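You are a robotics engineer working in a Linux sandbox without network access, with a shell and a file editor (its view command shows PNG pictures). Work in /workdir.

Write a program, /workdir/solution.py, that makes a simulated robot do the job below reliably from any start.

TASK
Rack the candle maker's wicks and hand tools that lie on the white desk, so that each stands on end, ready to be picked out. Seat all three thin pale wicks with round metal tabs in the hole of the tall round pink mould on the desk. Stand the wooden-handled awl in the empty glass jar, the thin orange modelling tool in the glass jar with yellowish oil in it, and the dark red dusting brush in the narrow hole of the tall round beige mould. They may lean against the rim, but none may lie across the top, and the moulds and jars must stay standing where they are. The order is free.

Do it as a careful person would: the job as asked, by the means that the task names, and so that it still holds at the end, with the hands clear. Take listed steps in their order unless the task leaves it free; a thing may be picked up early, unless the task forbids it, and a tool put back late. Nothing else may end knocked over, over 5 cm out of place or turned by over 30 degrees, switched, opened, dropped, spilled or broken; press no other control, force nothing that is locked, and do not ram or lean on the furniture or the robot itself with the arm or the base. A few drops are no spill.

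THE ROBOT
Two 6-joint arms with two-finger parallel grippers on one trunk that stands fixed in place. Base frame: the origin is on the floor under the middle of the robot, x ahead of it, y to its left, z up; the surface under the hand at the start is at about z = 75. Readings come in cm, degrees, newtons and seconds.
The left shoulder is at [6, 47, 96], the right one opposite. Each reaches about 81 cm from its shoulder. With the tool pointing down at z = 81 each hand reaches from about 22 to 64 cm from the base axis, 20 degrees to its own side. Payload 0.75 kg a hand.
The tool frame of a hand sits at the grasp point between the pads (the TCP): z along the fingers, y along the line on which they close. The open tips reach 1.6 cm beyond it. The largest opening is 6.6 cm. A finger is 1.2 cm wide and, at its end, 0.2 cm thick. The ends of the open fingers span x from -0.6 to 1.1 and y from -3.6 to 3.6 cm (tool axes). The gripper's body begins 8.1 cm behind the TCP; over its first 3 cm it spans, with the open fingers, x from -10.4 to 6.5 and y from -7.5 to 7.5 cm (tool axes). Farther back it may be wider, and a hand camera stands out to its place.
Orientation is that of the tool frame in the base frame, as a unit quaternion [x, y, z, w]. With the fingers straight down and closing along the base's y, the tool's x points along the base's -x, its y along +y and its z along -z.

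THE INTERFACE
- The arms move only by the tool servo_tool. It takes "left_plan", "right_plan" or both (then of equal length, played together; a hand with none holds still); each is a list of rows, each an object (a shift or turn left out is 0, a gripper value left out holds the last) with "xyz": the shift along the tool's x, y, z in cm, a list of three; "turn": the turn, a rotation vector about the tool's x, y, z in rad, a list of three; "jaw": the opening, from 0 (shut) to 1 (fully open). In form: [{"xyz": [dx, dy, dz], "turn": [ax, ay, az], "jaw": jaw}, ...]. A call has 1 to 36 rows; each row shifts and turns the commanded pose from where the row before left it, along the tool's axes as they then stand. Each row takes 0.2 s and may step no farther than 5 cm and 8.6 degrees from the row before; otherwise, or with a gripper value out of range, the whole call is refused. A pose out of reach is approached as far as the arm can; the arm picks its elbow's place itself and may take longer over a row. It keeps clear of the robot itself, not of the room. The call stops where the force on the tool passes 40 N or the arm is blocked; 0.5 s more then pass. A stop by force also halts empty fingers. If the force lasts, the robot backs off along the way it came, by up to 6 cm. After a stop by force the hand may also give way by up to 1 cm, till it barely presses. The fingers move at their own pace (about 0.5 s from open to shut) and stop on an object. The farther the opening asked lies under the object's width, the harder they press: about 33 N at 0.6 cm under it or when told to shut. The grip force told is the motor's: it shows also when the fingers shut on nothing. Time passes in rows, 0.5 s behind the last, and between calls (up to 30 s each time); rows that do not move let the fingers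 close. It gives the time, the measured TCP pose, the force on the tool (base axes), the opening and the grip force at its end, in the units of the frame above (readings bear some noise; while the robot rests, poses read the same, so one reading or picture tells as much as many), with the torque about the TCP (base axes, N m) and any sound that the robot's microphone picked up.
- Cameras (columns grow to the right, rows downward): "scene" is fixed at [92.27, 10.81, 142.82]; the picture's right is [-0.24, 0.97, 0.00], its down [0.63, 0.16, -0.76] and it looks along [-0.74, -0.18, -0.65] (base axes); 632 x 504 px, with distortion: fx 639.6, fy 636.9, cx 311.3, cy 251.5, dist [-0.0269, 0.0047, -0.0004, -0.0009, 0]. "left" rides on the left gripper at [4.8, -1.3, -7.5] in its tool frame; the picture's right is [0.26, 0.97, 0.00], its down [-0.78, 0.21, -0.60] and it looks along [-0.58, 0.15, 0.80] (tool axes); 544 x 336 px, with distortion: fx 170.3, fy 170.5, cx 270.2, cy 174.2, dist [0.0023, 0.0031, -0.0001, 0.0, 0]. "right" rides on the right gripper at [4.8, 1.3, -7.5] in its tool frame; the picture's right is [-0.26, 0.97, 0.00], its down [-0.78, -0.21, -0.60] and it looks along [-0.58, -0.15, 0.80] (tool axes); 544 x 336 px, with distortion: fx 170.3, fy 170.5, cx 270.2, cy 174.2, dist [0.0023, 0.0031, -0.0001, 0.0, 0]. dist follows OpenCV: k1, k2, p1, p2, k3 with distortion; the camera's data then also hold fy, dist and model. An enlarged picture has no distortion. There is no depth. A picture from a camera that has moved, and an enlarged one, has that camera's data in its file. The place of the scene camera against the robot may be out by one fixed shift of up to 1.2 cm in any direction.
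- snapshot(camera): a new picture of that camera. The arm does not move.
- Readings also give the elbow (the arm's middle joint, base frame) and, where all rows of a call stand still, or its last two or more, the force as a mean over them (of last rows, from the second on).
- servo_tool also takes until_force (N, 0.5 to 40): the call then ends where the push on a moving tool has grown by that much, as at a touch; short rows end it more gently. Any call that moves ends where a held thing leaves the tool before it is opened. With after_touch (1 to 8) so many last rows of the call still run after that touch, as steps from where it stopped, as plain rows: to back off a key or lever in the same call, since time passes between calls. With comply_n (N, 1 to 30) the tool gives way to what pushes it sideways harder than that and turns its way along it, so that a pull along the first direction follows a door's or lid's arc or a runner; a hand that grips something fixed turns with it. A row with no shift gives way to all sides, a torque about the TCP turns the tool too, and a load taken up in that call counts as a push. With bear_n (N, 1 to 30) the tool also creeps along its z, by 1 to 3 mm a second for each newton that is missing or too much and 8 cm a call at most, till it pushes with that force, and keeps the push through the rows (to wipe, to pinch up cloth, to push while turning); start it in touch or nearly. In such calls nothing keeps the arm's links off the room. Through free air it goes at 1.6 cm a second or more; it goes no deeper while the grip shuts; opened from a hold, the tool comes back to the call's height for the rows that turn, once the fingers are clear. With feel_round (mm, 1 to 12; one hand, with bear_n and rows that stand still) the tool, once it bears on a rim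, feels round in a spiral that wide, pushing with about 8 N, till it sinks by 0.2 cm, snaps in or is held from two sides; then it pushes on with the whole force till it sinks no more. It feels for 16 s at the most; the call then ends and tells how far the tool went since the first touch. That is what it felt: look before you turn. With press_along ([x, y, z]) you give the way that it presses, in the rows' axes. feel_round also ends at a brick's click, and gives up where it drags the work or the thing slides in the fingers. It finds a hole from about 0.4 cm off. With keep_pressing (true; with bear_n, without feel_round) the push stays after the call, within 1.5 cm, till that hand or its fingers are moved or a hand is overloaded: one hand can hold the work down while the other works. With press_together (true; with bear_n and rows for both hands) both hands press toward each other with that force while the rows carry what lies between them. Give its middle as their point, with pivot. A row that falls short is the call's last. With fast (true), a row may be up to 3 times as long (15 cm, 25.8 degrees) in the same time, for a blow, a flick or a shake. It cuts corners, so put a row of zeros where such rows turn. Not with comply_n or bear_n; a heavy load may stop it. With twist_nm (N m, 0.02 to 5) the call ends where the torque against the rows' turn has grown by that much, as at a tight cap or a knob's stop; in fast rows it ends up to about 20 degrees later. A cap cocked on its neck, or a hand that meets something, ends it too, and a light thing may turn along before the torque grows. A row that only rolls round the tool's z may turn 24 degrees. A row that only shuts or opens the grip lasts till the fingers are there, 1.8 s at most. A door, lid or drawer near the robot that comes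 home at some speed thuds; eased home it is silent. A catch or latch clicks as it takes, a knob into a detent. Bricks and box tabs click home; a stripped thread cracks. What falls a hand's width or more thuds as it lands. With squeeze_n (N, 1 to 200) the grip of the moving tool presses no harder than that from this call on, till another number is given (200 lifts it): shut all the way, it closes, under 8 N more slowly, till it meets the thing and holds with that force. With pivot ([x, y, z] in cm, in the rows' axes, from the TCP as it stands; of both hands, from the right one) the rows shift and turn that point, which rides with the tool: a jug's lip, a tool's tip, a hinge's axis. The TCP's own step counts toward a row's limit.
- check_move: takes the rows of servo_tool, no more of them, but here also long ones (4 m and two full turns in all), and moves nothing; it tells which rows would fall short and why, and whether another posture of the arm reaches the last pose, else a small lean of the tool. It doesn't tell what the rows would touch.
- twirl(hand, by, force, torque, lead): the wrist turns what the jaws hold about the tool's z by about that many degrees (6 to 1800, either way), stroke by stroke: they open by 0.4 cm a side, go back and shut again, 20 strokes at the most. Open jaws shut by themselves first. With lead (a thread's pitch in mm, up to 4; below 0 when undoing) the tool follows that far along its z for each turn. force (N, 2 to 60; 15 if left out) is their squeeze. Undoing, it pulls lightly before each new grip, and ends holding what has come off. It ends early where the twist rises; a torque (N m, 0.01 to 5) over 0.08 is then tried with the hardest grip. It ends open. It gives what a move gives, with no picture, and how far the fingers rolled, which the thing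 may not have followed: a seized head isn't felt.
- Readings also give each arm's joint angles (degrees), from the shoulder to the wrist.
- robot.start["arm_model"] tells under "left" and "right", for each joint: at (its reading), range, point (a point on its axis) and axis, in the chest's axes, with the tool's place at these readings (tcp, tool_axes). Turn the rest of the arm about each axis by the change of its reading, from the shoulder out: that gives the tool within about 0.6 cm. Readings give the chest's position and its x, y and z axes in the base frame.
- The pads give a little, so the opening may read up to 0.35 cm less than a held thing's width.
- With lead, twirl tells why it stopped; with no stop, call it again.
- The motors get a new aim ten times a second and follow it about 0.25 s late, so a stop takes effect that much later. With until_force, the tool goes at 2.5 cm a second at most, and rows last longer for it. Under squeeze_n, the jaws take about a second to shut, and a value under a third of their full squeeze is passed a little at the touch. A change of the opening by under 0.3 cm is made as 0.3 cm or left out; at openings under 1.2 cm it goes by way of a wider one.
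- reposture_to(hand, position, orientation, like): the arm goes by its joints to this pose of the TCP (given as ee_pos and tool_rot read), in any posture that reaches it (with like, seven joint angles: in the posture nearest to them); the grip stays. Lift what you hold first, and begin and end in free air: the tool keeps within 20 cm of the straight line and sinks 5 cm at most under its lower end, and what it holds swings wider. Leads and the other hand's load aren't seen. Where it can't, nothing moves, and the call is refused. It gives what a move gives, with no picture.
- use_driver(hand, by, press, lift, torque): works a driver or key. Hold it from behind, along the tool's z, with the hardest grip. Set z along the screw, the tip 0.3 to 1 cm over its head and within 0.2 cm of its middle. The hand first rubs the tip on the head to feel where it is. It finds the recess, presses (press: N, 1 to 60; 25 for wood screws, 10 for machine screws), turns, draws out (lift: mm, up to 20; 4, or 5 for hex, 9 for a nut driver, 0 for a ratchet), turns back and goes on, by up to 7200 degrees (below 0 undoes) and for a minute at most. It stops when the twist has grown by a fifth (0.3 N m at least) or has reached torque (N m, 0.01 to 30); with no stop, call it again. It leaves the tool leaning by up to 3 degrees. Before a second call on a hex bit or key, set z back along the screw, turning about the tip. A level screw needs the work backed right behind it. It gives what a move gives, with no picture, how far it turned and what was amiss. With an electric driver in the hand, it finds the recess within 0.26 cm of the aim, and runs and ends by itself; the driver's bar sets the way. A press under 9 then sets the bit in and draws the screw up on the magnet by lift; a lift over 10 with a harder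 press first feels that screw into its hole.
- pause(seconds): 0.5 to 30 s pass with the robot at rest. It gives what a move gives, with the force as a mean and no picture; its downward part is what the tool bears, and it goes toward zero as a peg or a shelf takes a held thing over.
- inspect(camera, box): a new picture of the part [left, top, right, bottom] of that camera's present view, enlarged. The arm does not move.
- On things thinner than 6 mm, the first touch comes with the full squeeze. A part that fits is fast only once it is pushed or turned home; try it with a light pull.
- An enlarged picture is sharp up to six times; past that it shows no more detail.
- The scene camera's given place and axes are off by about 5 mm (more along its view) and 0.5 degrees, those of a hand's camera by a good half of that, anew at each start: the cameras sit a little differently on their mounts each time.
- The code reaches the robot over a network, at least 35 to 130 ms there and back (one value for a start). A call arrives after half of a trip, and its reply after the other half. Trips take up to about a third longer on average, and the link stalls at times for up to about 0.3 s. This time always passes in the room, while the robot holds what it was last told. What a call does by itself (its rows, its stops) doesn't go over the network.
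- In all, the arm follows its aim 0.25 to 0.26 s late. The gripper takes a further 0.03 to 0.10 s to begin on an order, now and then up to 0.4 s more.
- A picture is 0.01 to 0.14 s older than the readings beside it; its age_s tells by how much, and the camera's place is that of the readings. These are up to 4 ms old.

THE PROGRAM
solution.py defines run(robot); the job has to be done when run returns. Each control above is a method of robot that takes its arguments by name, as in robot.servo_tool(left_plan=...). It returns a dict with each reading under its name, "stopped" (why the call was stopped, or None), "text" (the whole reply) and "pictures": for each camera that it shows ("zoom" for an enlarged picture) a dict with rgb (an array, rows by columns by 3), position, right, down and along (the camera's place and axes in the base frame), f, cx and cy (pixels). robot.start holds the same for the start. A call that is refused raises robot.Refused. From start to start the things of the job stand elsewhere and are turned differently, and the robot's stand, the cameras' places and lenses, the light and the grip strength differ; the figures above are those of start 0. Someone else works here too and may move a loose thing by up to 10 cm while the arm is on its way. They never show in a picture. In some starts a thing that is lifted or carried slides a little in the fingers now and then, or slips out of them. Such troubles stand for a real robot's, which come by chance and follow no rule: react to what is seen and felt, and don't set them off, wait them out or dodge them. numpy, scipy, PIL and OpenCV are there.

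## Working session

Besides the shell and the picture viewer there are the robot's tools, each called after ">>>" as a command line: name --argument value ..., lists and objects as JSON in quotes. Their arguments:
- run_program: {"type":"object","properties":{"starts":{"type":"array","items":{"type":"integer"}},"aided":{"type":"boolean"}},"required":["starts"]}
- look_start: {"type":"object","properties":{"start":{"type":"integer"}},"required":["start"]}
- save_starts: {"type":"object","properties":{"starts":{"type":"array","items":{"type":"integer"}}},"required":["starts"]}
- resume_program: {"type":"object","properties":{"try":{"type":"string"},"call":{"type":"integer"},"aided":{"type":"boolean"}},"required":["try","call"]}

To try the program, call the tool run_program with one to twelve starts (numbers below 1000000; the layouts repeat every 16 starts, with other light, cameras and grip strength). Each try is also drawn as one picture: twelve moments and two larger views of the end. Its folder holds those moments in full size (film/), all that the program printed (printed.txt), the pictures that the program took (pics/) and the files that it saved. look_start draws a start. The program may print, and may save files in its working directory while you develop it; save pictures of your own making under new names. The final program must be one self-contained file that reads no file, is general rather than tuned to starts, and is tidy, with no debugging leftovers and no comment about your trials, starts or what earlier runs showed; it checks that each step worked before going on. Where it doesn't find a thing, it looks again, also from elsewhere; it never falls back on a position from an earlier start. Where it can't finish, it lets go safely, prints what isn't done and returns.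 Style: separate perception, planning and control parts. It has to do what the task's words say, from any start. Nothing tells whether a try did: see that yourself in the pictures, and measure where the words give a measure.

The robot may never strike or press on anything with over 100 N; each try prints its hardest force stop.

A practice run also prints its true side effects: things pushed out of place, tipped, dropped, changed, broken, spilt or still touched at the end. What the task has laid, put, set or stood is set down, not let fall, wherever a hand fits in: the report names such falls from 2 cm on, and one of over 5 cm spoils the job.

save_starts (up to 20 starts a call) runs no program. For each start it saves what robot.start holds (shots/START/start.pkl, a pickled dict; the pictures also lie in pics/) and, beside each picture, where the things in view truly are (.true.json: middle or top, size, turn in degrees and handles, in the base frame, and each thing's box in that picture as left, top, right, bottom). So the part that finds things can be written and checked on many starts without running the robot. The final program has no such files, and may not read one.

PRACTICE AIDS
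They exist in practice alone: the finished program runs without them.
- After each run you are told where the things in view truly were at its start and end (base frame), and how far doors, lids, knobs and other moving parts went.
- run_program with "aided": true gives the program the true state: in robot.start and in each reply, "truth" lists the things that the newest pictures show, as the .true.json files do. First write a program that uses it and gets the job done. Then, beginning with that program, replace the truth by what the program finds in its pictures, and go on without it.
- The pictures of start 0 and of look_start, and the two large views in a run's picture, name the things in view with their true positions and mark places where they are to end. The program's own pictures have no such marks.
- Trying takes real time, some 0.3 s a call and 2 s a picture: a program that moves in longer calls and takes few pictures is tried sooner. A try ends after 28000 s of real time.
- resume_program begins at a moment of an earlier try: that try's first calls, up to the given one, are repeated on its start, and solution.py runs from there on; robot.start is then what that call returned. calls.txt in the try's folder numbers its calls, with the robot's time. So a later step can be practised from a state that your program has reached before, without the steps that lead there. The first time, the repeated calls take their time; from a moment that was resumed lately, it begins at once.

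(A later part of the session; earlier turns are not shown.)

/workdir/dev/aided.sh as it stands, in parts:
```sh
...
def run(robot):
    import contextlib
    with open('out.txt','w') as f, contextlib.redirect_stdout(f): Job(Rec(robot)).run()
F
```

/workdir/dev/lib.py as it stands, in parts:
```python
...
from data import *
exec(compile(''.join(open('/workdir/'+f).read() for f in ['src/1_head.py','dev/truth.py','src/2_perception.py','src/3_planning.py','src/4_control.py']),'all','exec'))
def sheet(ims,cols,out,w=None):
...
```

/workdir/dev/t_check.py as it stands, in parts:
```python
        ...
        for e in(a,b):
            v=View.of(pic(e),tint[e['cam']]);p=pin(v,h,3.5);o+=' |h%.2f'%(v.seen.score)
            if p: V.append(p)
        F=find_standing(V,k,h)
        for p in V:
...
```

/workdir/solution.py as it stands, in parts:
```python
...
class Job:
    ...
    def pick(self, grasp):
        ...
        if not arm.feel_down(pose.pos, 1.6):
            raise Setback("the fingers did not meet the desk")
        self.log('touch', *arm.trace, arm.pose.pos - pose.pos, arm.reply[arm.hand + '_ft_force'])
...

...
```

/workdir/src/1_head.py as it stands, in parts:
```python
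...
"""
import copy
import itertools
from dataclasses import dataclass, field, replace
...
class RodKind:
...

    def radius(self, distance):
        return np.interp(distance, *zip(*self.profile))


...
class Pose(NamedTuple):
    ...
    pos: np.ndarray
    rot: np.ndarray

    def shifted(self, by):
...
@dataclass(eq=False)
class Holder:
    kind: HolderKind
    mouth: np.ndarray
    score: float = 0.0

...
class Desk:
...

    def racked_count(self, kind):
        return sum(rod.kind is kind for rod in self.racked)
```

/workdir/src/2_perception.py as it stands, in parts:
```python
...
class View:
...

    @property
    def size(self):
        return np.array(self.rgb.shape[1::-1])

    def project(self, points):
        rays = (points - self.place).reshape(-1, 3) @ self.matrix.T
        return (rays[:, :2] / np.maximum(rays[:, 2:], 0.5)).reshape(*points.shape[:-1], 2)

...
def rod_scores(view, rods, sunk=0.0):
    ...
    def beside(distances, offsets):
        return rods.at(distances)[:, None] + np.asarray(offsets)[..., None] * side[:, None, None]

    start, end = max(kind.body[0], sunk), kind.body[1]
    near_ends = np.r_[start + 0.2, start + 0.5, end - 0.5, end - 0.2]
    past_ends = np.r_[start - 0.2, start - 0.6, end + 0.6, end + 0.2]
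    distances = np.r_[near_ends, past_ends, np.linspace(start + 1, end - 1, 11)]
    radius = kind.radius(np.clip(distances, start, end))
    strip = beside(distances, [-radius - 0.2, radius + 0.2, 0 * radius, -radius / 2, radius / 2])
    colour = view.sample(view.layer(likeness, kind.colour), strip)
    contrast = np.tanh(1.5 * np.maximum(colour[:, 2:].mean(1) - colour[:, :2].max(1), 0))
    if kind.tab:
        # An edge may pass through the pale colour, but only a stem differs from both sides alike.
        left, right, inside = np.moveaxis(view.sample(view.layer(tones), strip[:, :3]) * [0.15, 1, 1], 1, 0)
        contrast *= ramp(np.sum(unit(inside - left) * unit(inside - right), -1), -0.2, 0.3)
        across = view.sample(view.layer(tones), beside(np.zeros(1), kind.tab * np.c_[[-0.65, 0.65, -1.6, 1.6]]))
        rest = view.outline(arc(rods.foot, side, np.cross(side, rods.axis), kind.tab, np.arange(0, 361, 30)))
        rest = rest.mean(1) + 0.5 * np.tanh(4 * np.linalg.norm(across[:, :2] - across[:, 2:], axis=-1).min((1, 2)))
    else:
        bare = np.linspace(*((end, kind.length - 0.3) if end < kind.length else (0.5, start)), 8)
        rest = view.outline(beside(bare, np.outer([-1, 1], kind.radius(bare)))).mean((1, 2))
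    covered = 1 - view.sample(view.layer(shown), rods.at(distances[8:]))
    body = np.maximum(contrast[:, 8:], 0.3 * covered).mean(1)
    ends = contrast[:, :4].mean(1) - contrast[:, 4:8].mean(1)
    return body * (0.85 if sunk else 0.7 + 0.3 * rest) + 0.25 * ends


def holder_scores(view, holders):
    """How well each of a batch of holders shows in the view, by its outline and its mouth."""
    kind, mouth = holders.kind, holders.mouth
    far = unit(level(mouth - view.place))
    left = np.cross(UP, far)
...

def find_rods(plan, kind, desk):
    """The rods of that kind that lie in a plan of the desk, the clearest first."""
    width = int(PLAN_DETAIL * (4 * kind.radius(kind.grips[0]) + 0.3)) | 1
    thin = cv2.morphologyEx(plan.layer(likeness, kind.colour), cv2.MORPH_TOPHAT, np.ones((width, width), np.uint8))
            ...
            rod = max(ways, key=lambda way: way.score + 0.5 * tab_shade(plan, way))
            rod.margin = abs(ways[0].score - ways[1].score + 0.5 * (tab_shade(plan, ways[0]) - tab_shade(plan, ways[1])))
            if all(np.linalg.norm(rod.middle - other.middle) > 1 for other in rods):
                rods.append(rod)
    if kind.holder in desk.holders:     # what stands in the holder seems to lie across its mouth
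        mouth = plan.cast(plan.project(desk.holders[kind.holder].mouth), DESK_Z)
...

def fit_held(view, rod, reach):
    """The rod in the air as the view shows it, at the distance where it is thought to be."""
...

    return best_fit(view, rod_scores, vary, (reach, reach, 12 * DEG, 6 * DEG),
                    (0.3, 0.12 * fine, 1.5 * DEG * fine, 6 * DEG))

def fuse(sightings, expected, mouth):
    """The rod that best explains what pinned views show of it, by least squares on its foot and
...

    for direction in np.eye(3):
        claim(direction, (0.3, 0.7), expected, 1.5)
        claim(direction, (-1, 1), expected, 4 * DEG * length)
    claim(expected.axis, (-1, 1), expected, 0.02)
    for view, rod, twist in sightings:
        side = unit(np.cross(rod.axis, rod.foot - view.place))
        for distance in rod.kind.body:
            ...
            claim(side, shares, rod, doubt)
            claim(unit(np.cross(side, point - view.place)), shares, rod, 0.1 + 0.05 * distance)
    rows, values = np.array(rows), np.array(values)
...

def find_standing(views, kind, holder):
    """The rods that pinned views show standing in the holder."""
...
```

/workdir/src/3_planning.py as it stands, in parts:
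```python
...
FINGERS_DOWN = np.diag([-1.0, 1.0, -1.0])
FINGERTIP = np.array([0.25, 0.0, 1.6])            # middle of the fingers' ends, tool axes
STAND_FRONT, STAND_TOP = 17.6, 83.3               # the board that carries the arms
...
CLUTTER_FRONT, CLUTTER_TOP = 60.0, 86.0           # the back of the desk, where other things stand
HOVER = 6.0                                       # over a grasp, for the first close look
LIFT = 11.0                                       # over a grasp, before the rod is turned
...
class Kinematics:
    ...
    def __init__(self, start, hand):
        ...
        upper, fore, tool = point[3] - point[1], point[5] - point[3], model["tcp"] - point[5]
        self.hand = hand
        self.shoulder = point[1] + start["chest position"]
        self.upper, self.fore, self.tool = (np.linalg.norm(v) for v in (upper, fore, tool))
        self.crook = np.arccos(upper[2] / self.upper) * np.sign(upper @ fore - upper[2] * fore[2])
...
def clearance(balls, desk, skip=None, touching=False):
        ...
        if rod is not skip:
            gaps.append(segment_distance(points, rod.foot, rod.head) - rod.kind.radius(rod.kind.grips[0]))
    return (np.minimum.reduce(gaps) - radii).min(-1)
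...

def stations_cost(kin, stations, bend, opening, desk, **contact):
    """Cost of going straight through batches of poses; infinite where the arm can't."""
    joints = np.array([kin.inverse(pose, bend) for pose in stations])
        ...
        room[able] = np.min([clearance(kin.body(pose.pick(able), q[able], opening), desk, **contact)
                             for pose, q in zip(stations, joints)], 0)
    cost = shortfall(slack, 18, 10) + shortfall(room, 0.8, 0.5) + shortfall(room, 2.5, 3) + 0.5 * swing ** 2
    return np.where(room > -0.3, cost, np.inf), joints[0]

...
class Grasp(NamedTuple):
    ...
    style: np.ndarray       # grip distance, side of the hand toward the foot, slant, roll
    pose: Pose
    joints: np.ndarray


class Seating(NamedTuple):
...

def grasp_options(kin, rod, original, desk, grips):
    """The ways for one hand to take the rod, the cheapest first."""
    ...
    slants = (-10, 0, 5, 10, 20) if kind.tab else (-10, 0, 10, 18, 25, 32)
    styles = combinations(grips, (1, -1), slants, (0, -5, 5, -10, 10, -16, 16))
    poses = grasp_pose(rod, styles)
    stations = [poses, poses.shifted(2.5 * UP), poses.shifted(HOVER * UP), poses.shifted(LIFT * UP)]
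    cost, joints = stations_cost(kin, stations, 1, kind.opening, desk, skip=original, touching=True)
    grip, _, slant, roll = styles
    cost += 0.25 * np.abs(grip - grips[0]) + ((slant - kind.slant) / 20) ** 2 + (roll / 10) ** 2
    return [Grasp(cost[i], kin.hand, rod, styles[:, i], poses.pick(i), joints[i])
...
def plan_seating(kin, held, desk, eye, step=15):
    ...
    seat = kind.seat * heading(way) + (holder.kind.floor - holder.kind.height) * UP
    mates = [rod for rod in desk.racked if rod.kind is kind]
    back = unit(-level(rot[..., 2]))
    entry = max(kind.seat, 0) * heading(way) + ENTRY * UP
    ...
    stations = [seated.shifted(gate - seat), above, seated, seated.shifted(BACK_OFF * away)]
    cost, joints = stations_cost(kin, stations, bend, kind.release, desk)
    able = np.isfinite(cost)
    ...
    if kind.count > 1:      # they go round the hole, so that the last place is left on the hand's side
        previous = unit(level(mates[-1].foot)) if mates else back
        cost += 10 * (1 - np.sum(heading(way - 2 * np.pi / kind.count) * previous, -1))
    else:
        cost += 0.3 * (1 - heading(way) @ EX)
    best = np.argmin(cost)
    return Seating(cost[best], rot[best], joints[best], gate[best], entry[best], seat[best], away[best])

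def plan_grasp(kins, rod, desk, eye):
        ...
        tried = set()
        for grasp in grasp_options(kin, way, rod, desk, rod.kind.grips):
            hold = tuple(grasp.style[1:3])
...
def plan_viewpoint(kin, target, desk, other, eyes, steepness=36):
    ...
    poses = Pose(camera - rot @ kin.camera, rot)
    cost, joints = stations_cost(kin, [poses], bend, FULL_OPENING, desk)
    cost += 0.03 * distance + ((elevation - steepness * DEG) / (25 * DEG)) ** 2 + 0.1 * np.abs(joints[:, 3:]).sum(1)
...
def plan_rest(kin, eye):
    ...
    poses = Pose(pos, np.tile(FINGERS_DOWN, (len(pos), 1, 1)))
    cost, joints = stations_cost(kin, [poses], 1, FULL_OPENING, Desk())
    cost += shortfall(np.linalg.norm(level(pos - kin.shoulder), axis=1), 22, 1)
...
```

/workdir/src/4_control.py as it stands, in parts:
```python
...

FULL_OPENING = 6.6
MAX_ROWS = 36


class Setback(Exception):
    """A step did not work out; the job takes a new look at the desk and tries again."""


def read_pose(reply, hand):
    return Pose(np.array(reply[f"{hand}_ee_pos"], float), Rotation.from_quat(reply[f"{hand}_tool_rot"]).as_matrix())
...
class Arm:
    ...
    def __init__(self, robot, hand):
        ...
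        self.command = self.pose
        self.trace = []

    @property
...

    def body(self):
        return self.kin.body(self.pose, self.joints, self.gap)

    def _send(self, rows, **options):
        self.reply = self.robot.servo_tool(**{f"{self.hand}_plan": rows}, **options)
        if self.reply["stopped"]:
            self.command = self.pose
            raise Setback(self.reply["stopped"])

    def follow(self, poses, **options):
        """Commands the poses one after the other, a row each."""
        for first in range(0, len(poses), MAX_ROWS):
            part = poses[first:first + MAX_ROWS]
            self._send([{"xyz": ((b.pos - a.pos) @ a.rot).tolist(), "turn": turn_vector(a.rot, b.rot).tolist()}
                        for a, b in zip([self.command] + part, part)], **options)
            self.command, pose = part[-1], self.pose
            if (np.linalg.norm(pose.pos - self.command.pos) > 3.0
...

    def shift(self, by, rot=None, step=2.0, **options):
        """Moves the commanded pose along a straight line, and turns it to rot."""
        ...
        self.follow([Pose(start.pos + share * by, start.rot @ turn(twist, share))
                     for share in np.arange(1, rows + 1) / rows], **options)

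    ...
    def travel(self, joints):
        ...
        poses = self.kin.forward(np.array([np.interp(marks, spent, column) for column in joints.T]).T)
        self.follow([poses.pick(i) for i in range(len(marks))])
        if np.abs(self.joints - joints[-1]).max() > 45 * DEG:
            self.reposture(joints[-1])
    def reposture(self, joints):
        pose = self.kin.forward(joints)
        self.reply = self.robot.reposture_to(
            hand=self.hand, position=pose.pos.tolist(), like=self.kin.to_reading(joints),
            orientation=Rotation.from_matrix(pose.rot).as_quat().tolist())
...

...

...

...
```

View /workdir/tmp/b.png

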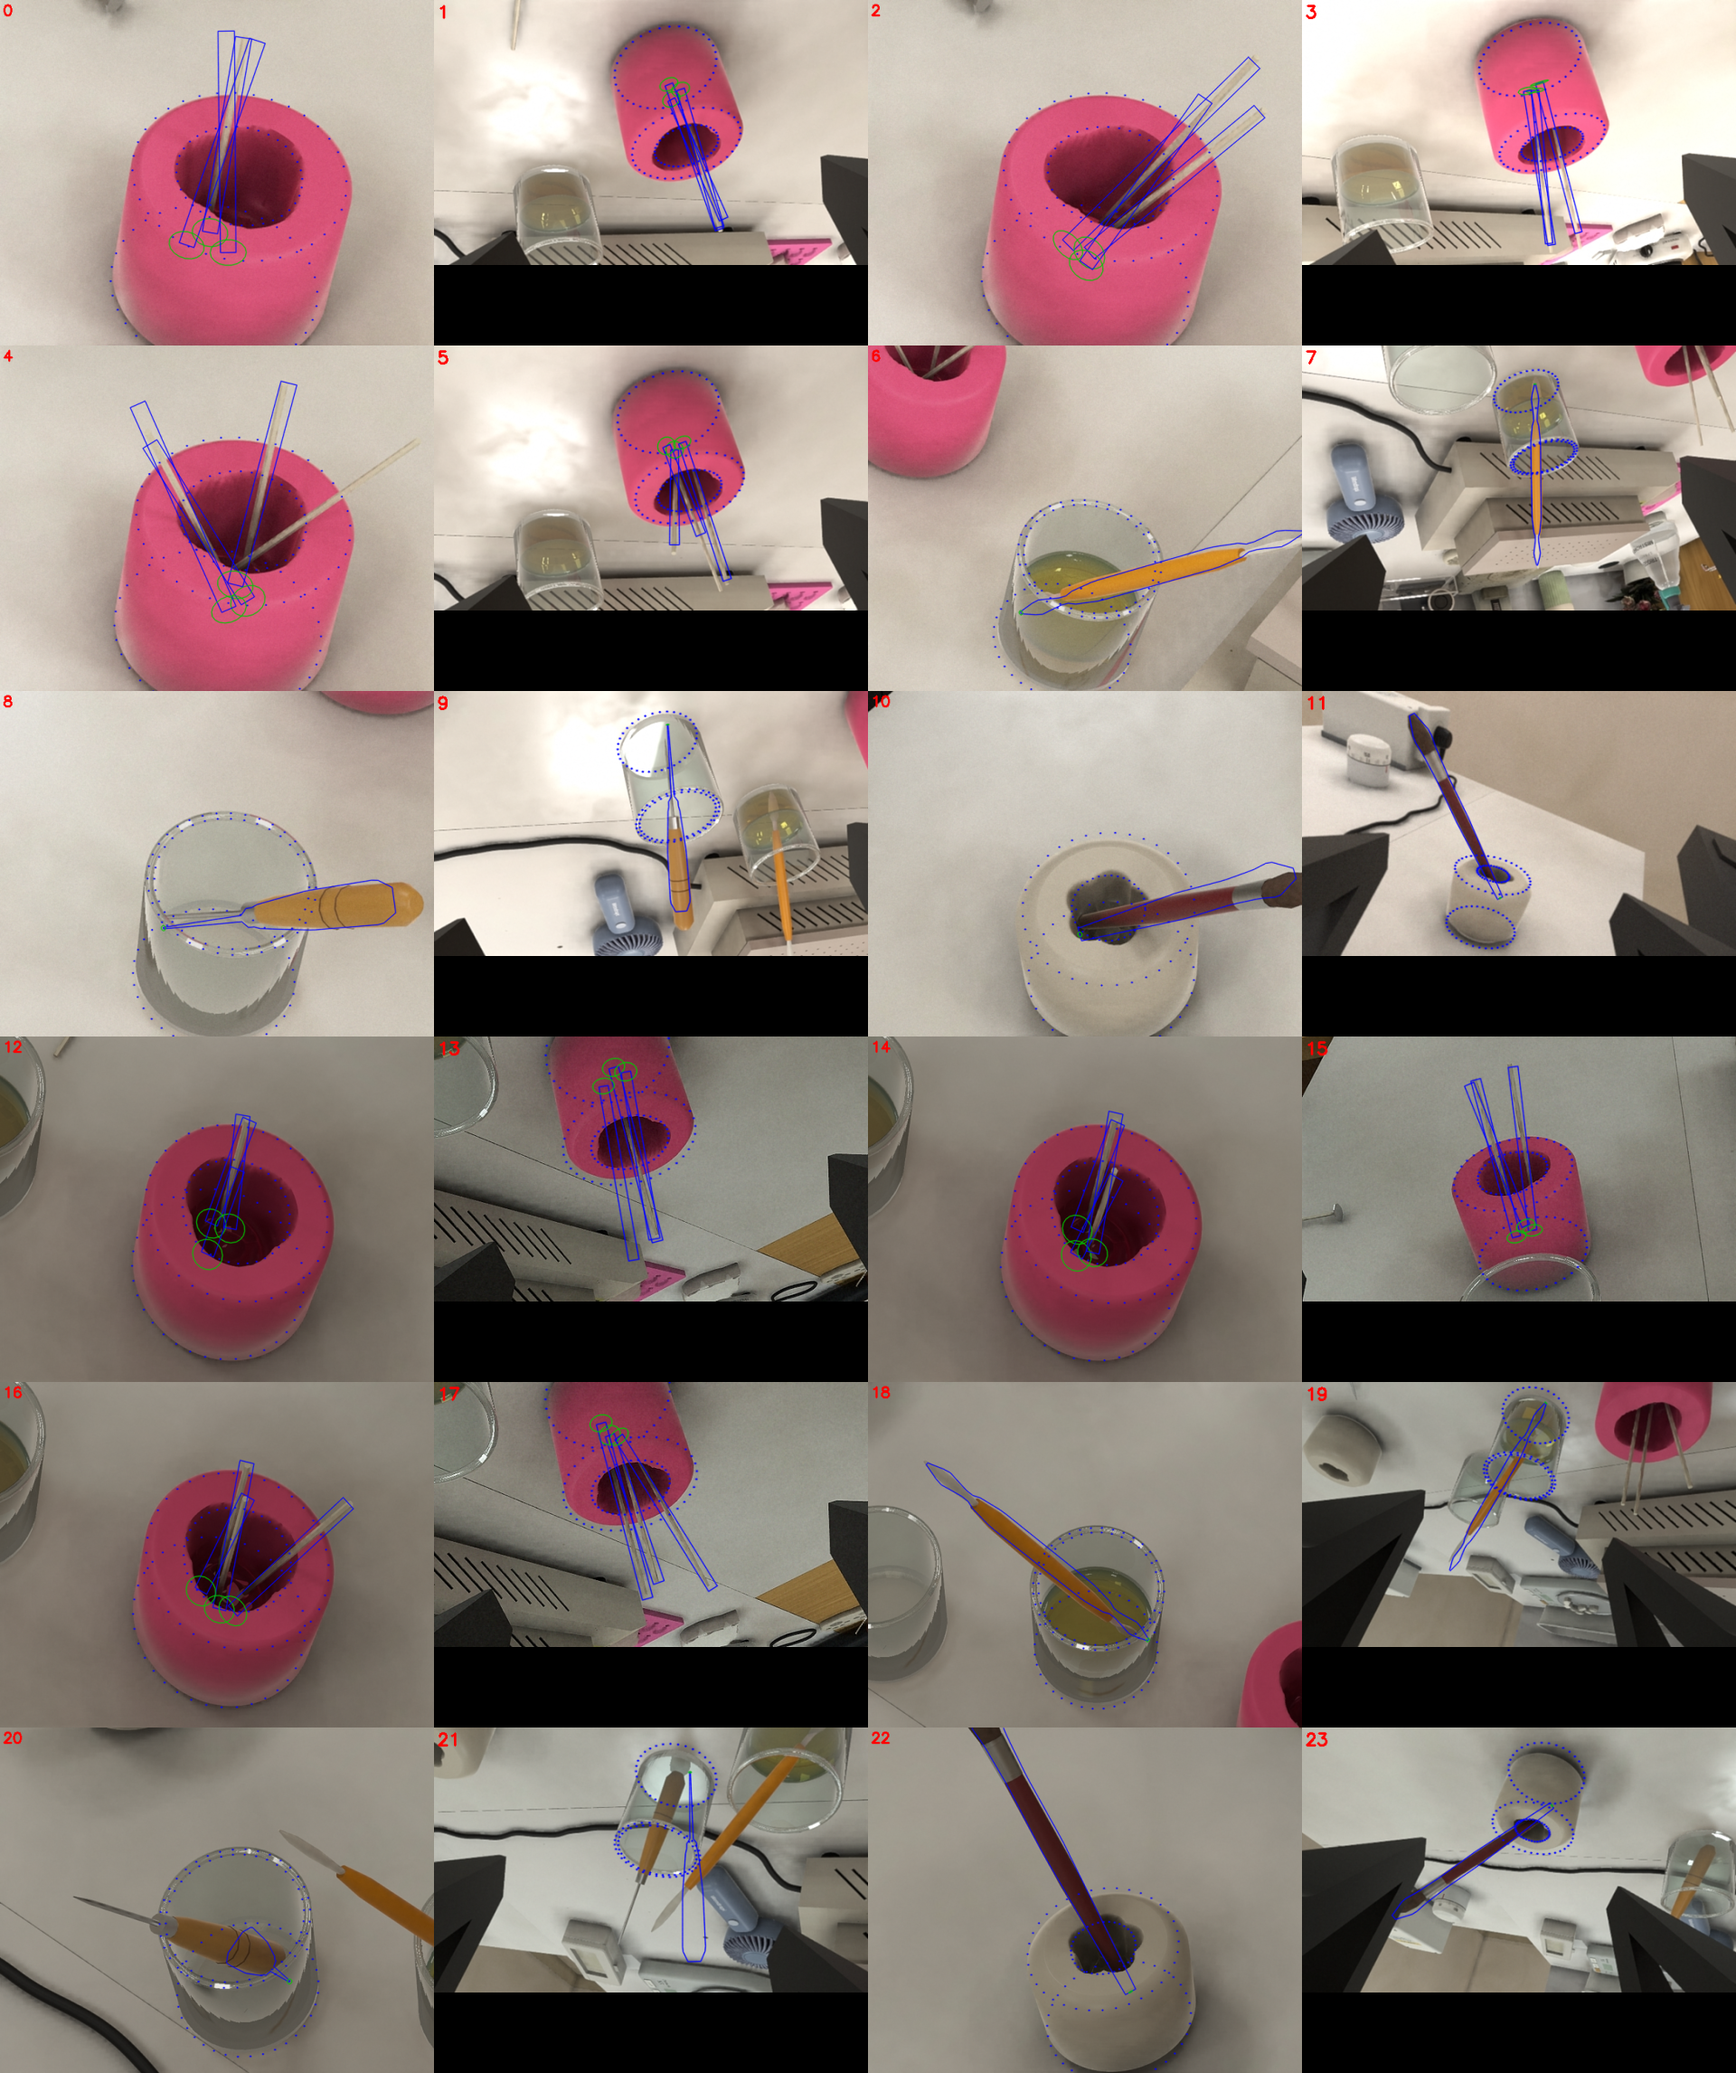

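```bash
cd /workdir && cp -r src src_bak1 && python - <<'F'
s=open('src/1_head.py').read()
s=s.replace('''import copy
''','''import contextlib
import copy
''')
s=s.replace('''    def racked_count(self, kind):
        return sum(rod.kind is kind for rod in self.racked)
''','''    def mates(self, kind):
        return [rod for rod in self.racked if rod.kind is kind]

    def wanted(self):
        """The kinds of rods that aren't all racked yet."""
        return [kind for kind in ROD_KINDS if len(self.mates(kind)) < kind.count]

    def shift(self, by):
        for holder in self.holders.values():
            holder.mouth = holder.mouth + by
        for rod in self.lying:
            rod.foot = rod.foot + by


class Setback(Exception):
    """A step did not work out; the job takes a new look at the desk and tries again."""

''')
s=s.replace('''class Holder:
    kind: HolderKind
''','''class Holder:
    """A mould or jar in its place. Its score is 0 while it is only remembered, not seen."""
    kind: HolderKind
''')
open('src/1_head.py','w').write(s)

s=open('src/2_perception.py').read()
s=s.replace('''    @property
    def size(self):''','''    def without(self, rods):
        """The same picture with the rods blacked out, so that they are not taken for others."""
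        rgb = self.rgb.copy()
        for rod in rods:
            side = (rod.kind.thickness / 2 + 0.15) * unit(np.cross(rod.axis, rod.foot - self.place))
            head = rod.head + 0.5 * rod.axis
            corners = np.array([rod.foot - side, rod.foot + side, head + side, head - side])
            cv2.fillConvexPoly(rgb, np.int32(self.project(corners).round()), (0, 0, 0))
        return View(rgb, self.place, self.matrix, self.tint)

    @property
    def size(self):''')
s=s.replace('''            rod.margin = abs(ways[0].score - ways[1].score + 0.5 * (tab_shade(plan, ways[0]) - tab_shade(plan, ways[1])))
''','')
a=s.index('    if kind.holder in desk.holders:     # what');b=s.index('def fit_held')
s=s[:a]+'''    return rods


def find_rods(plan, desk):
    """The rods that lie in a plan of the desk. What is seen in one place counts for one thing only."""
    def in_plan(points):
        return plan.cast(plan.project(np.array(points)), DESK_Z + 0.4)

    found = []
    for rod in sorted((rod for kind in ROD_KINDS for rod in seek_rods(plan, kind)), key=lambda rod: -rod.score):
        marks = rod.at(np.linspace(*rod.kind.body, 7))
        taken = [np.median(segment_distance(marks, *in_plan([other.foot, other.head]))) < 1.0
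                 for other in found + desk.standing()]
        for holder in desk.holders.values():
            taken.append(segment_distance(holder.at(0), rod.foot, rod.head) < holder.kind.radius - 0.7)
            if holder.kind is rod.kind.holder and desk.mates(rod.kind):
                taken.append(segment_distance(in_plan(holder.mouth), rod.foot, rod.head) < holder.kind.hole + 0.5)
        if rod.score > SURE_ROD and not any(taken):
            found.append(rod)
    return found


def pin(view, holder, reach):
    """The view with its camera shifted so that it shows the holder just where that is thought to be.
    Whatever it shows near the holder is then right relative to it. None if the holder isn't seen."""
    seen = fit_holder(view.but(blur=1.0), holder, reach)
    return view.but(place=view.place + holder.mouth - seen.mouth) if seen.score > SURE_HOLDER - 0.3 else None


'''+s[b:]
s=s.replace('''def find_rods(plan, kind, desk):
    """The rods of that kind that lie in a plan of the desk, the clearest first."""
    width = int(PLAN_DETAIL * (4 * kind.radius(kind.grips[0]) + 0.3)) | 1''','''def seek_rods(plan, kind):
    """Likely places of a rod of that kind in a plan of the desk, starting from thin streaks of its colour."""
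    width = int(PLAN_DETAIL * (2 * kind.thickness + 0.3)) | 1''')
s=s.replace('''    return best_fit(view, rod_scores, vary, (reach, reach, 12 * DEG, 6 * DEG),''','''    return best_fit(view, rod_scores, vary, (reach, reach, (3 + 4 * reach) * DEG, 6 * DEG),''')
s=s.replace('''def fuse(sightings, expected, mouth):''','''class Sighting(NamedTuple):
    eye: np.ndarray
    rod: Rod
    twist: float            # by which the camera may be rolled


def fuse(sightings, expected, mouth):''')
s=s.replace('''    for direction in np.eye(3):
        claim(direction, (0.3, 0.7), expected, 1.5)
''','''    for direction, doubt in ((EX, 2.5), (EY, 2.5), (UP, 1.0)):
        claim(direction, (0.3, 0.7), expected, doubt)
''')
s=s.replace('''    for view, rod, twist in sightings:
        side = unit(np.cross(rod.axis, rod.foot - view.place))''','''    for eye, rod, twist in sightings:
        side = unit(np.cross(rod.axis, rod.foot - eye))''')
s=s.replace('''claim(unit(np.cross(side, point - view.place)), shares''','''claim(unit(np.cross(side, point - eye)), shares''')
a=s.index('def find_standing')
s=s[:a]+'''def find_standing(views, kind, holder, most):
    """The rods that pinned views show standing in the holder."""
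    def disc(radius, points):
        grid = combinations(*[np.linspace(-1, 1, points)] * 2, (0,)).T
        return radius * grid[np.linalg.norm(grid, axis=1) <= 1]

    depth, hole = holder.kind.height - holder.kind.floor, holder.kind.hole
    feet, necks = np.broadcast_arrays(disc(hole - 0.2 - kind.tab, 11)[:, None] - depth * UP,
                                      disc(hole + 0.2 - kind.thickness / 2, 27))
    rods = Rod(kind, holder.mouth + feet.reshape(-1, 3), unit(necks - feet).reshape(-1, 3))
    found = []
    while views and len(found) < most:
        scores = np.array([rod_scores(view.without(found), rods, depth + 0.3) for view in views])
        best = np.argmax(np.sqrt(np.maximum(scores, 0)).sum(0))
        if scores[:, best].max() < SURE_ROD:
            break
        found.append(Rod(kind, rods.foot[best], rods.axis[best], scores[:, best]))
    return found


class Eyes:
    """Takes enlarged pictures with the three cameras."""

    def __init__(self, robot):
        self.robot = robot
        self.scene = View.of(robot.start["pictures"]["scene"])

    def _whole(self, camera):
        return self.scene if camera == "scene" else View.of(self.robot.snapshot(camera=camera)["pictures"][camera])

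    def _part(self, camera, whole, low, high):
        reply = self.robot.inspect(camera=camera, box=[int(edge) for edge in (*low, *high)])
        return View.of(reply["pictures"]["zoom"], whole.tint).but(place=whole.place)

    def look(self, camera, points, margin):
        """A view of the points with a margin round them, as far as the camera takes them in."""
        whole = self._whole(camera)
        pixels = whole.project(np.array(points)[:, None] + margin * np.r_[np.eye(3), -np.eye(3)]).reshape(-1, 2)
        low = np.clip(pixels.min(0), 0, whole.size - 40)
        return self._part(camera, whole, low, np.clip(pixels.max(0), low + 40, whole.size))

    def plan(self, camera):
        """A plan of the desk; of a hand's camera, the part under it."""
        whole = self._whole(camera)
        spots = DESK_SPOTS
        if camera != "scene":
            spots = spots[np.linalg.norm(level(spots - whole.place), axis=1) < 32]
        tile = whole.size / 3
        stride = (whole.size - tile) / 3
        pixels = np.r_[whole.project(spots), [whole.size / 2]]
        pixels = pixels[np.all((pixels >= 0) & (pixels < whole.size), 1)]
        corners = stride * np.unique(np.clip(np.round((pixels - tile / 2) / stride), 0, 3).astype(int), axis=0)
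        tiles = [self._part(camera, whole, corner, corner + tile) for corner in corners]
        return plan_view(tiles, spots.min(0)[:2] - 6, spots.max(0)[:2] + 6)

    def lying(self, hand, rod, reach):
        """The lying rod as the hand's camera shows it."""
        view = self.look(hand, [rod.foot, rod.head], reach + 0.5).but(blur=0.7)
        seen = fit_lying(view, rod, (reach, reach))
        if seen.score < SURE_ROD:
            raise Setback(f"the {rod.kind.name} is not where it was seen")
        return seen

    def holder(self, camera, holder, points):
        """A view of the holder and the points, pinned to the holder; None if it doesn't show that.
        The scene camera has told where the holder is, while a hand's camera may be well off."""
        margin, reach = (4.5, 0.6) if camera == "scene" else (7.0, 5.0)
        return pin(self.look(camera, [holder.at(3), *points], margin), holder, reach)

    def held(self, camera, holder, rod, reach, others):
        """The camera's sighting of a rod over its holder, or None. It is not to be one of the others."""
        view = self.holder(camera, holder, [rod.foot, rod.at(rod.kind.body[1] - 1)])
        for wider in (1, 1.8) if view else ():
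            seen = fit_held(view.without(others), rod, wider * reach)
            if seen.score > SURE_ROD:
                return Sighting(view.place, seen, 0.01 if camera == "scene" else 0.06)
        return None


'''
open('src/2_perception.py','w').write(s)

s=open('src/1_head.py').read()
s=s.replace('''    def radius(self, distance):''','''    @property
    def thickness(self):
        return 2 * self.radius(self.grips[0])

    def radius(self, distance):''')
open('src/1_head.py','w').write(s)

s=open('src/3_planning.py').read()
s=s.replace("rod.kind.radius(rod.kind.grips[0]))","rod.kind.thickness / 2)")
s=s.replace('''FINGERTIP = ''','''FULL_OPENING = 6.6
FINGERTIP = ''')
s=s.replace("HOVER = 6.0 ","HOVER = 7.5 ")
s=s.replace('''        self.hand = hand
        self.shoulder''','''        self.hand = hand
        self.snags = []         # postures in which a step went wrong; plans shun them
        self.shoulder''')
s=s.replace('''def stations_cost(kin, stations, bend, opening, desk, **contact):
    """Cost of going straight through batches of poses; infinite where the arm can't."""''','''def stations_cost(kin, stations, bend, openings, desk, **contact):
    """Cost of going straight through batches of poses, infinite where the arm can't, and the joints
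    at the first of them."""''')
s=s.replace('''                             for pose, q in zip(stations, joints)], 0)''','''                             for pose, q, opening in zip(stations, joints, openings)], 0)''')
s=s.replace('''    return np.where(room > -0.3, cost, np.inf), joints[0]''','''    for snag in kin.snags:
        cost += 3 * np.exp(-np.sum((joints[0] - snag) ** 2, -1) / 0.5)
    return np.where(room > -0.3, cost, np.inf), joints[0]''')
s=s.replace('''    pose: Pose
    joints: np.ndarray

''','''    pose: Pose
    joints: np.ndarray      # hovering over it

''')
s=s.replace('''    rot: np.ndarray
    joints: np.ndarray      # at the gate''','''    axis: np.ndarray        # of the rod
    joints: np.ndarray      # at the gate''')
s=s.replace('''    stations = [poses, poses.shifted(2.5 * UP), poses.shifted(HOVER * UP), poses.shifted(LIFT * UP)]
    cost, joints = stations_cost(kin, stations, 1, kind.opening, desk, skip=original, touching=True)''','''    stations = [poses.shifted(height * UP) for height in (HOVER, 5, 2.5, 0, LIFT)]
    openings = [FULL_OPENING] + [kind.opening] * 4
    cost, joints = stations_cost(kin, stations, 1, openings, desk, skip=original, touching=True)''')
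s=s.replace('''def grasp_options(kin, rod, original, desk, grips):''','''def grasp_options(kin, rod, original, desk):''')
s=s.replace("combinations(grips, (1, -1)","combinations(kind.grips, (1, -1)").replace("np.abs(grip - grips[0])","np.abs(grip - kind.grips[0])").replace("grasp_options(kin, way, rod, desk, rod.kind.grips)","grasp_options(kin, way, rod, desk)")
s=s.replace("    mates = [rod for rod in desk.racked if rod.kind is kind]\n","    mates = desk.mates(kind)\n")
s=s.replace("stations_cost(kin, stations, bend, kind.release, desk)","stations_cost(kin, stations, bend, [kind.release] * 4, desk)")
s=s.replace('''        previous = unit(level(mates[-1].foot)) if mates else back
        cost += 10 * (1 - np.sum(heading(way - 2 * np.pi / kind.count) * previous, -1))
    else:
        cost += 0.3 * (1 - heading(way) @ EX)
    best = np.argmin(cost)
    return Seating(cost[best], rot[best],''','''        sides = [unit(level(mate.foot)) for mate in mates] + [back] * (len(mates) < kind.count - 1)
        cost += sum(2 * (np.sum(heading(way) * side, -1) - np.cos(2 * np.pi / kind.count)) ** 2 for side in sides)
    else:
        cost += 0.3 * (1 - heading(way) @ EX)
    track = np.r_[np.linspace(gate, entry, 5), np.linspace(entry, seat, 5)]
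    for mate in mates:
        cost += shortfall(segment_distance(track, mate.foot, mate.head), kind.tab + 0.5, 0.25).mean(0)
    best = np.argmin(cost)
    return Seating(cost[best], axis[best],''')
s=s.replace("stations_cost(kin, [poses], bend, FULL_OPENING, desk)","stations_cost(kin, [poses], bend, [FULL_OPENING], desk)").replace("stations_cost(kin, [poses], 1, FULL_OPENING, Desk())","stations_cost(kin, [poses], 1, [FULL_OPENING], Desk())")
open('src/3_planning.py','w').write(s+'\n')

s=open('src/4_control.py').read()
s=s.replace('''FULL_OPENING = 6.6
''','').replace('''class Setback(Exception):
    """A step did not work out; the job takes a new look at the desk and tries again."""


''','').replace("        self.trace = []\n","")
a=s.index("            self.trace.append");b=s.index("            stalls = stalls + 1")
s=s[:a]+s[b:]
s=s.replace('''    @property
    def push(self):''','''    @property
    def holding(self):
        """Whether something keeps the shut jaws apart."""
        return self.gap > 0.03

    @property
    def push(self):''')
s=s.replace('''    def _send(self, rows, **options):
        self.reply = self.robot.servo_tool(**{f"{self.hand}_plan": rows}, **options)
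        if self.reply["stopped"]:
            self.command = self.pose
            raise Setback(self.reply["stopped"])

    def follow(self, poses, **options):
        """Commands the poses one after the other, a row each."""
        for first in range(0, len(poses), MAX_ROWS):
            part = poses[first:first + MAX_ROWS]
            self._send([{"xyz": ((b.pos - a.pos) @ a.rot).tolist(), "turn": turn_vector(a.rot, b.rot).tolist()}
                        for a, b in zip([self.command] + part, part)], **options)
''','''    def _call(self, control, **arguments):
        try:
            self.reply = control(**arguments)
        except self.robot.Refused as refusal:
            raise Setback(str(refusal)) from refusal
        if self.reply["stopped"]:
            self.command = self.pose
            raise Setback(self.reply["stopped"])

    def _plan(self, poses):
        rows = [{"xyz": ((b.pos - a.pos) @ a.rot).tolist(), "turn": turn_vector(a.rot, b.rot).tolist()}
                for a, b in zip([self.command] + poses, poses)]
        return {f"{self.hand}_plan": rows}

    def follow(self, poses):
        """Commands the poses one after the other, a row each."""
        for first in range(0, len(poses), MAX_ROWS):
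            part = poses[first:first + MAX_ROWS]
            self._call(self.robot.servo_tool, **self._plan(part))
''')
s=s.replace("def shift(self, by, rot=None, step=2.0, **options):","def shift(self, by, rot=None, step=2.0):").replace("/ rows], **options)","/ rows])")
s=s.replace('''        self.follow([poses.pick(i) for i in range(len(marks))])
''','''        poses = [poses.pick(i) for i in range(len(marks))]
        outline = poses[::-(len(poses) // MAX_ROWS + 1)][::-1]
        if f"{self.hand} hand would fall short" in self.robot.check_move(**self._plan(outline)):
            raise Setback(f"the {self.hand} arm can't go that way")
        self.follow(poses)
''')
s=s.replace('''        self.reply = self.robot.reposture_to(
            hand=self.hand, position=pose.pos.tolist(), like=self.kin.to_reading(joints),
            orientation=Rotation.from_matrix(pose.rot).as_quat().tolist())
        self.command = self.pose if self.reply["stopped"] else pose
''','''        self._call(self.robot.reposture_to, hand=self.hand, position=pose.pos.tolist(),
                   orientation=Rotation.from_matrix(pose.rot).as_quat().tolist(), like=self.kin.to_reading(joints))
        self.command = pose
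''')
s=s.replace('''    def set_jaws(self, opening, wait=0, **options):
        self._send([{"jaw": min(opening / FULL_OPENING, 1.0)}] + [{}] * wait, **options)
''','''    def set_jaws(self, opening, wait=0):
        self._call(self.robot.servo_tool, **{f"{self.hand}_plan": [{"jaw": opening / FULL_OPENING}] + [{}] * wait})
''')
open('src/4_control.py','w').write(s)
F
cat > src/5_job.py <<'F'
# ======================================================================================
# The job
# ======================================================================================

ROUNDS, SEATING_TRIES = 22, 5
FAIR_COST = 6.0             # a grasp that costs more is taken only when no look finds a better one
LOOKOUTS = {"left": ((38, 32), (38, 8)), "right": ((38, -14), (38, -38))}


class Job:
    """Surveys the desk, racks one rod, checks it, and begins again."""

    def __init__(self, robot):
        self.arms = {hand: Arm(robot, hand) for hand in HANDS}
        self.eyes = Eyes(robot)
        self.desk = Desk()
        self.rests = {hand: plan_rest(arm.kin, self.eyes.scene.place) for hand, arm in self.arms.items()}
        self.held = None        # the rod that is being carried, in its hand's tool axes

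    # Getting about

    def other(self, arm):
        return next(each for each in self.arms.values() if each is not arm)

    def go_to(self, arm, joints, held=None):
        start = arm.commanded_joints()
        if np.abs(start - joints).max() > 0.5 * DEG:
            arm.travel(plan_transit(arm.kin, start, joints, arm.gap, self.desk, self.other(arm).body(), held))

    def rest(self, *arms, held=None):
        """Parks the arms; one that is hindered first draws up and toward its place."""
        for arm in arms:
            goal = self.rests[arm.hand]
            for attempt in range(3):
                with contextlib.suppress(Setback):
                    if attempt:
                        arm.shift(4 * UP + 4 * unit(level(arm.kin.forward(goal).pos - arm.pose.pos)))
                    self.go_to(arm, goal, held)
                    break

    @staticmethod
    @contextlib.contextmanager
    def trying(arm, joints):
        """Marks the posture as one to shun if the step fails."""
        try:
            yield
        except Setback:
            arm.kin.snags.append(joints)
            raise

    def watch(self, arm, target, eyes=(), **options):
        """Points the hand's camera at the target, and tells where the camera is."""
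        joints = plan_viewpoint(arm.kin, target, self.desk, self.other(arm).body(), eyes, **options)
        if joints is None:
            raise Setback(f"the {arm.hand} hand finds no place to look from")
        with self.trying(arm, joints):
            arm.set_jaws(FULL_OPENING)
            self.go_to(arm, joints)

    def anchor(self, by):
        """Shifts all that is known, and the scene camera with it, to agree with the working hand."""
        self.desk.shift(by)
        self.eyes.scene.place = self.eyes.scene.place + by

    # Finding things

    def take_in(self, camera):
        """Adds what the camera shows to what has been seen in this survey."""
        plan = self.eyes.plan(camera)
        for kind, holder in find_holders(plan, self.desk).items():
            if not self.sees(kind):
                self.desk.holders[kind] = holder
        self.desk.lying += [rod for rod in find_rods(plan, self.desk) if not any(
            known.kind is rod.kind and np.linalg.norm(known.middle - rod.middle) < 5 for known in self.desk.lying)]

    def sees(self, holder_kind):
        return holder_kind in self.desk.holders and self.desk.holders[holder_kind].score > 0

    def survey(self, arms):
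        """Looks at the desk anew: with the scene camera, and then, for as long as the caller asks
        for more, with the arms' cameras from over each part of it."""
        self.desk.lying = []
        for holder in self.desk.holders.values():
            holder.score = 0.0
        self.take_in("scene")
        if len(self.desk.holders) == len(HOLDER_KINDS):
            yield
        for arm in arms:
            for x, y in LOOKOUTS[arm.hand]:
                with contextlib.suppress(Setback):
                    self.watch(arm, np.array([x, y, DESK_Z]), steepness=69)
                    self.take_in(arm.hand)
            self.rest(arm)
        yield

    def choose(self):
        """The grasp for the next rod, or None."""
        kins, best = [arm.kin for arm in self.arms.values()], None
        for _ in self.survey(self.arms.values()):
            for kind, rod in itertools.product(self.desk.wanted(), self.desk.lying):
                if rod.kind is kind and self.sees(kind.holder):
                    grasp = plan_grasp(kins, rod, self.desk, self.eyes.scene.place)
                    if grasp and grasp.cost < FAIR_COST:
                        return grasp
                    if grasp and (not best or grasp.cost < best.cost):
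                        best = grasp
        return best

    def recount(self, kind, expected, arm, in_place):
        """Looks what stands in the kind's holder, from more sides if it is less than expected.
        The arm's camera helps; it may be in place already."""
        holder = self.desk.holders[kind.holder]
        top = holder.at(kind.length - 2) + 0.2 * kind.length * np.array([EX, -EX, EY, -EY])
        views, eyes = [], []
        for look in range(4):
            camera = arm.hand if look else "scene"
            if look > in_place:
                self.watch(arm, holder.mouth + 1.5 * UP, eyes)
            eyes.append(arm.eye if look else self.eyes.scene.place)
            views += filter(None, [self.eyes.holder(camera, holder, top)])
            if look >= in_place and views:
                found = find_standing(views, kind, holder, expected)
                if len(found) == expected or look == 3:
                    self.desk.racked = [rod for rod in self.desk.racked if rod.kind is not kind]
                    self.desk.racked += [rod.shifted(-holder.mouth) for rod in found]
                    return

    # Picking up and putting back

    def pick(self, arm, grasp):
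        """Pinches the rod and lifts it. Gives the pose in which it was taken."""
        kind, rod = grasp.rod.kind, grasp.rod
        self.go_to(arm, grasp.joints)
        arm.set_jaws(FULL_OPENING)
        for _ in range(3):
            before, rod = rod, self.eyes.lying(arm.hand, rod, 4.0)
            off = level(rod.middle - before.middle)
            self.anchor(off)
            pose = grasp_pose(rod, grasp.style)
            arm.move(pose.shifted(HOVER * UP))
            if np.linalg.norm(off) < 1.0:
                break
        else:
            raise Setback(f"the looks at the {kind.name} disagree")
        arm.set_jaws(kind.opening)
        try:
            arm.move(pose.shifted(2.2 * UP))
            arm.settle(pose.pos + 2.0 * UP, within=0.25, tries=1)
            near = self.eyes.lying(arm.hand, rod, 1.2)
            along = unit(level(rod.axis))       # from so near, its ends may be out of sight
            rod = near.shifted(along * (along @ (rod.middle - near.middle)))
            pose = grasp_pose(rod, grasp.style)
            arm.shift(pose.pos + 0.9 * UP - arm.pose.pos, step=0.6)
            if not arm.feel_down(pose.pos, 1.8):
                raise Setback("the fingers did not meet the desk")
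            taken = arm.pose
            held = rod.shifted((taken.pos[2] - pose.pos[2]) * UP).in_tool(taken)
            arm.set_jaws(0.0, wait=1)
            if not arm.holding:
                arm.set_jaws(kind.opening)
                raise Setback(f"the jaws missed the {kind.name}")
        except Setback:
            arm.shift(HOVER * UP)
            raise
        self.held = Rod(kind, held.foot * [1, 0, 1], unit(held.axis * [1, 0, 1]))
        self.desk.lying.remove(min(self.desk.lying, key=lambda lying: np.linalg.norm(lying.middle - rod.middle)))
        return taken

    def put_back(self, arm, taken):
        """Lays the held rod down where it was taken."""
        self.go_to(arm, arm.kin.inverse(taken.shifted(LIFT * UP), 1), self.held)
        arm.move(taken.shifted(2.0 * UP))
        arm.feel_down(taken.pos + 0.2 * UP, 0.0)
        arm.set_jaws(self.held.kind.opening, wait=1)
        self.held = None
        arm.shift(HOVER * UP)

    # Standing it in its holder

    def measure(self, arm, rough):
        """Finds the held rod against its holder, from as many sides as it takes."""
        kind, helper = self.held.kind, self.other(arm)
        holder, expected = self.desk.holders[kind.holder], self.held.in_base(arm.pose)
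        allowed = 1.0 if rough else 0.3 * (holder.kind.hole - kind.tab)
        rod, sightings, eyes = expected, [], []
        for look in range(4):
            if look > (not rough):
                self.watch(helper, holder.mouth + 1.5 * UP, eyes)
            sighting = self.eyes.held(helper.hand if look else "scene", holder, rod,
                                      (1.8 if sightings else 3.0) if rough else 1.0,
                                      self.desk.standing() if rough else [])
            if look or sighting:
                eyes.append(helper.eye if look else sighting.eye)
            if sighting:
                sightings.append(sighting)
                rod, doubt = fuse(sightings, expected, holder.mouth)
                if len(sightings) > 1 and doubt < allowed:
                    off = level(expected.at(kind.grips[0]) - rod.at(kind.grips[0]))
                    self.anchor(off)
                    self.held = rod.shifted(off).in_tool(arm.pose)
                    return
        raise Setback(f"the {kind.name} can't be made out over the {holder.kind.name}")

    def present(self, arm, plan, foot):
        """Brings the held rod upright as planned, with its foot at that place from the holder's mouth."""
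        target = self.desk.holders[self.held.kind.holder].mouth + foot
        pose = arm.pose
        change = turn_between(pose.rot @ self.held.axis, plan.axis)
        arm.shift(target - change @ pose.rot @ self.held.foot - pose.pos, change @ arm.command.rot, step=0.7)
        arm.settle(target, self.held.foot)

    def seat(self, arm, wary):
        """Stands the held rod in its holder and lets go. If wary, it breaks off when the scene
        camera loses sight of the holder, which may have been moved."""
        kind = self.held.kind
        holder = self.desk.holders[kind.holder]
        plan = plan_seating(arm.kin, self.held, self.desk, self.eyes.scene.place)
        if not plan:
            raise Setback(f"the {arm.hand} hand finds no way to the {holder.kind.name}")

        def foot():
            return self.held.in_base(arm.pose).foot - holder.mouth

        def check_holder():
            if wary and not self.eyes.holder("scene", holder, [holder.mouth]):
                raise Setback(f"the {holder.kind.name} is no longer seen in its place")

        with self.trying(arm, plan.joints):
            self.go_to(arm, plan.joints, self.held)
            check_holder()
            self.measure(arm, rough=True)
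            if self.held.in_base(arm.pose).axis @ plan.axis < np.cos(10 * DEG):
                raise Setback(f"the {kind.name} has turned in the fingers")
            self.present(arm, plan, plan.gate)
            try:
                for _ in range(3):
                    self.present(arm, plan, plan.entry)
                    check_holder()
                    self.measure(arm, rough=False)
                    if np.linalg.norm(level(foot() - plan.entry)) < 0.25 * holder.kind.hole:
                        break
                arm.settle(holder.mouth + plan.entry, self.held.foot)
                arm.feel_down(holder.mouth + plan.seat, 0.0, self.held.foot, step=0.5)
                if foot()[2] > plan.seat[2] + 1.3:
                    raise Setback(f"the {kind.name} caught on its way in")
            except Setback:
                arm.shift((plan.gate[2] - foot()[2]) * UP, step=1.0)
                raise
        self.desk.racked.append(self.held.in_base(arm.pose).shifted(-holder.mouth))
        self.held = None
        arm.set_jaws(kind.release, wait=2)
        arm.shift(BACK_OFF * plan.away, step=1.0)

    def rack(self, grasp):
        """Takes a rod to its holder. If it won't go in, it is laid down again."""
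        arm, kind = self.arms[grasp.hand], grasp.rod.kind
        helper = self.other(arm)
        with self.trying(arm, grasp.joints):
            taken = self.pick(arm, grasp)
        wary = True
        for attempt in range(SEATING_TRIES + 2):
            try:
                if not attempt:
                    arm.shift(LIFT * UP + max(30 - taken.pos[0], 0) * EX)
                else:
                    self.rest(helper)
                    self.rest(arm, held=self.held)
                    before = self.desk.holders[kind.holder].mouth
                    any(self.sees(kind.holder) for _ in self.survey([helper]))
                    wary = np.linalg.norm(self.desk.holders[kind.holder].mouth - before) > 0.5
                if attempt < SEATING_TRIES and self.sees(kind.holder):
                    self.seat(arm, wary)
                else:
                    arm.kin.snags.append(grasp.joints)
                    self.put_back(arm, taken)
            except Setback as setback:
                print(f"Trying again: {setback}")
                self.held = self.held if arm.holding else None
            if not self.held:
                break
        self.rest(arm)
        self.recount(kind, len(self.desk.mates(kind)), helper, in_place=True)

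    # The whole

    def confirm(self):
        """Looks whether all still stands as it was left."""
        for _ in self.survey(self.arms.values()):
            if all(map(self.sees, HOLDER_KINDS)):
                break
        for kind in ROD_KINDS:
            arm = self.arms["left" if self.desk.holders[kind.holder].mouth[1] > 0 else "right"]
            self.recount(kind, kind.count, arm, in_place=False)
            self.rest(arm)

    def run(self):
        for _ in range(ROUNDS):
            self.rest(*self.arms.values())
            try:
                if not self.desk.wanted():
                    self.confirm()
                grasp = self.desk.wanted() and self.choose()
                if not grasp:
                    break
                self.rack(grasp)
            except Setback as setback:
                print(f"Trying again: {setback}")
        self.rest(*self.arms.values())
        for kind in self.desk.wanted():
            print(f"Not done: {kind.count - len(self.desk.mates(kind))} {kind.name} not seen "
                  f"standing in the {kind.holder.name}.")
        if not self.desk.wanted():
            print("All wicks and tools stand in their holders.")


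def run(robot):
    Job(robot).run()
F
python - <<'F'
s=open('/workdir/src/4_control.py').read()
s=s.replace('''    def body(self):''','''    @property
    def eye(self):
        return self.pose.pos + self.pose.rot @ self.kin.camera

    def body(self):''')
open('/workdir/src/4_control.py','w').write(s)
F
sed -i "s/o+=' |h%.2f'%(v.seen.score)//; s/find_standing(V,k,h)/find_standing(V,k,h,k.count+1)/" dev/t_check.py && sed -i 's/^K=/SURE_ROD=0\nimport lib;lib.SURE_ROD=0.1\nK=/' dev/t_check.py && python dev/t_check.py 010_start1 010_start4 009_start0 009_start3 010_start5
```

```text
Traceback (most recent call last):
  File "/workdir/dev/t_check.py", line 14, in <module>
    F=find_standing(V,k,h,k.count+1)
  File "all", line 660, in find_standing
  File "all", line 419, in rod_scores
  File "all", line 328, in sample
cv2.error: OpenCV(4.12.0) /io/opencv/modules/imgproc/src/imgwarp.cpp:1713: error: (-215:Assertion failed) dst.cols < SHRT_MAX && dst.rows < SHRT_MAX && src.cols < SHRT_MAX && src.rows < SHRT_MAX in function 'remap'
```

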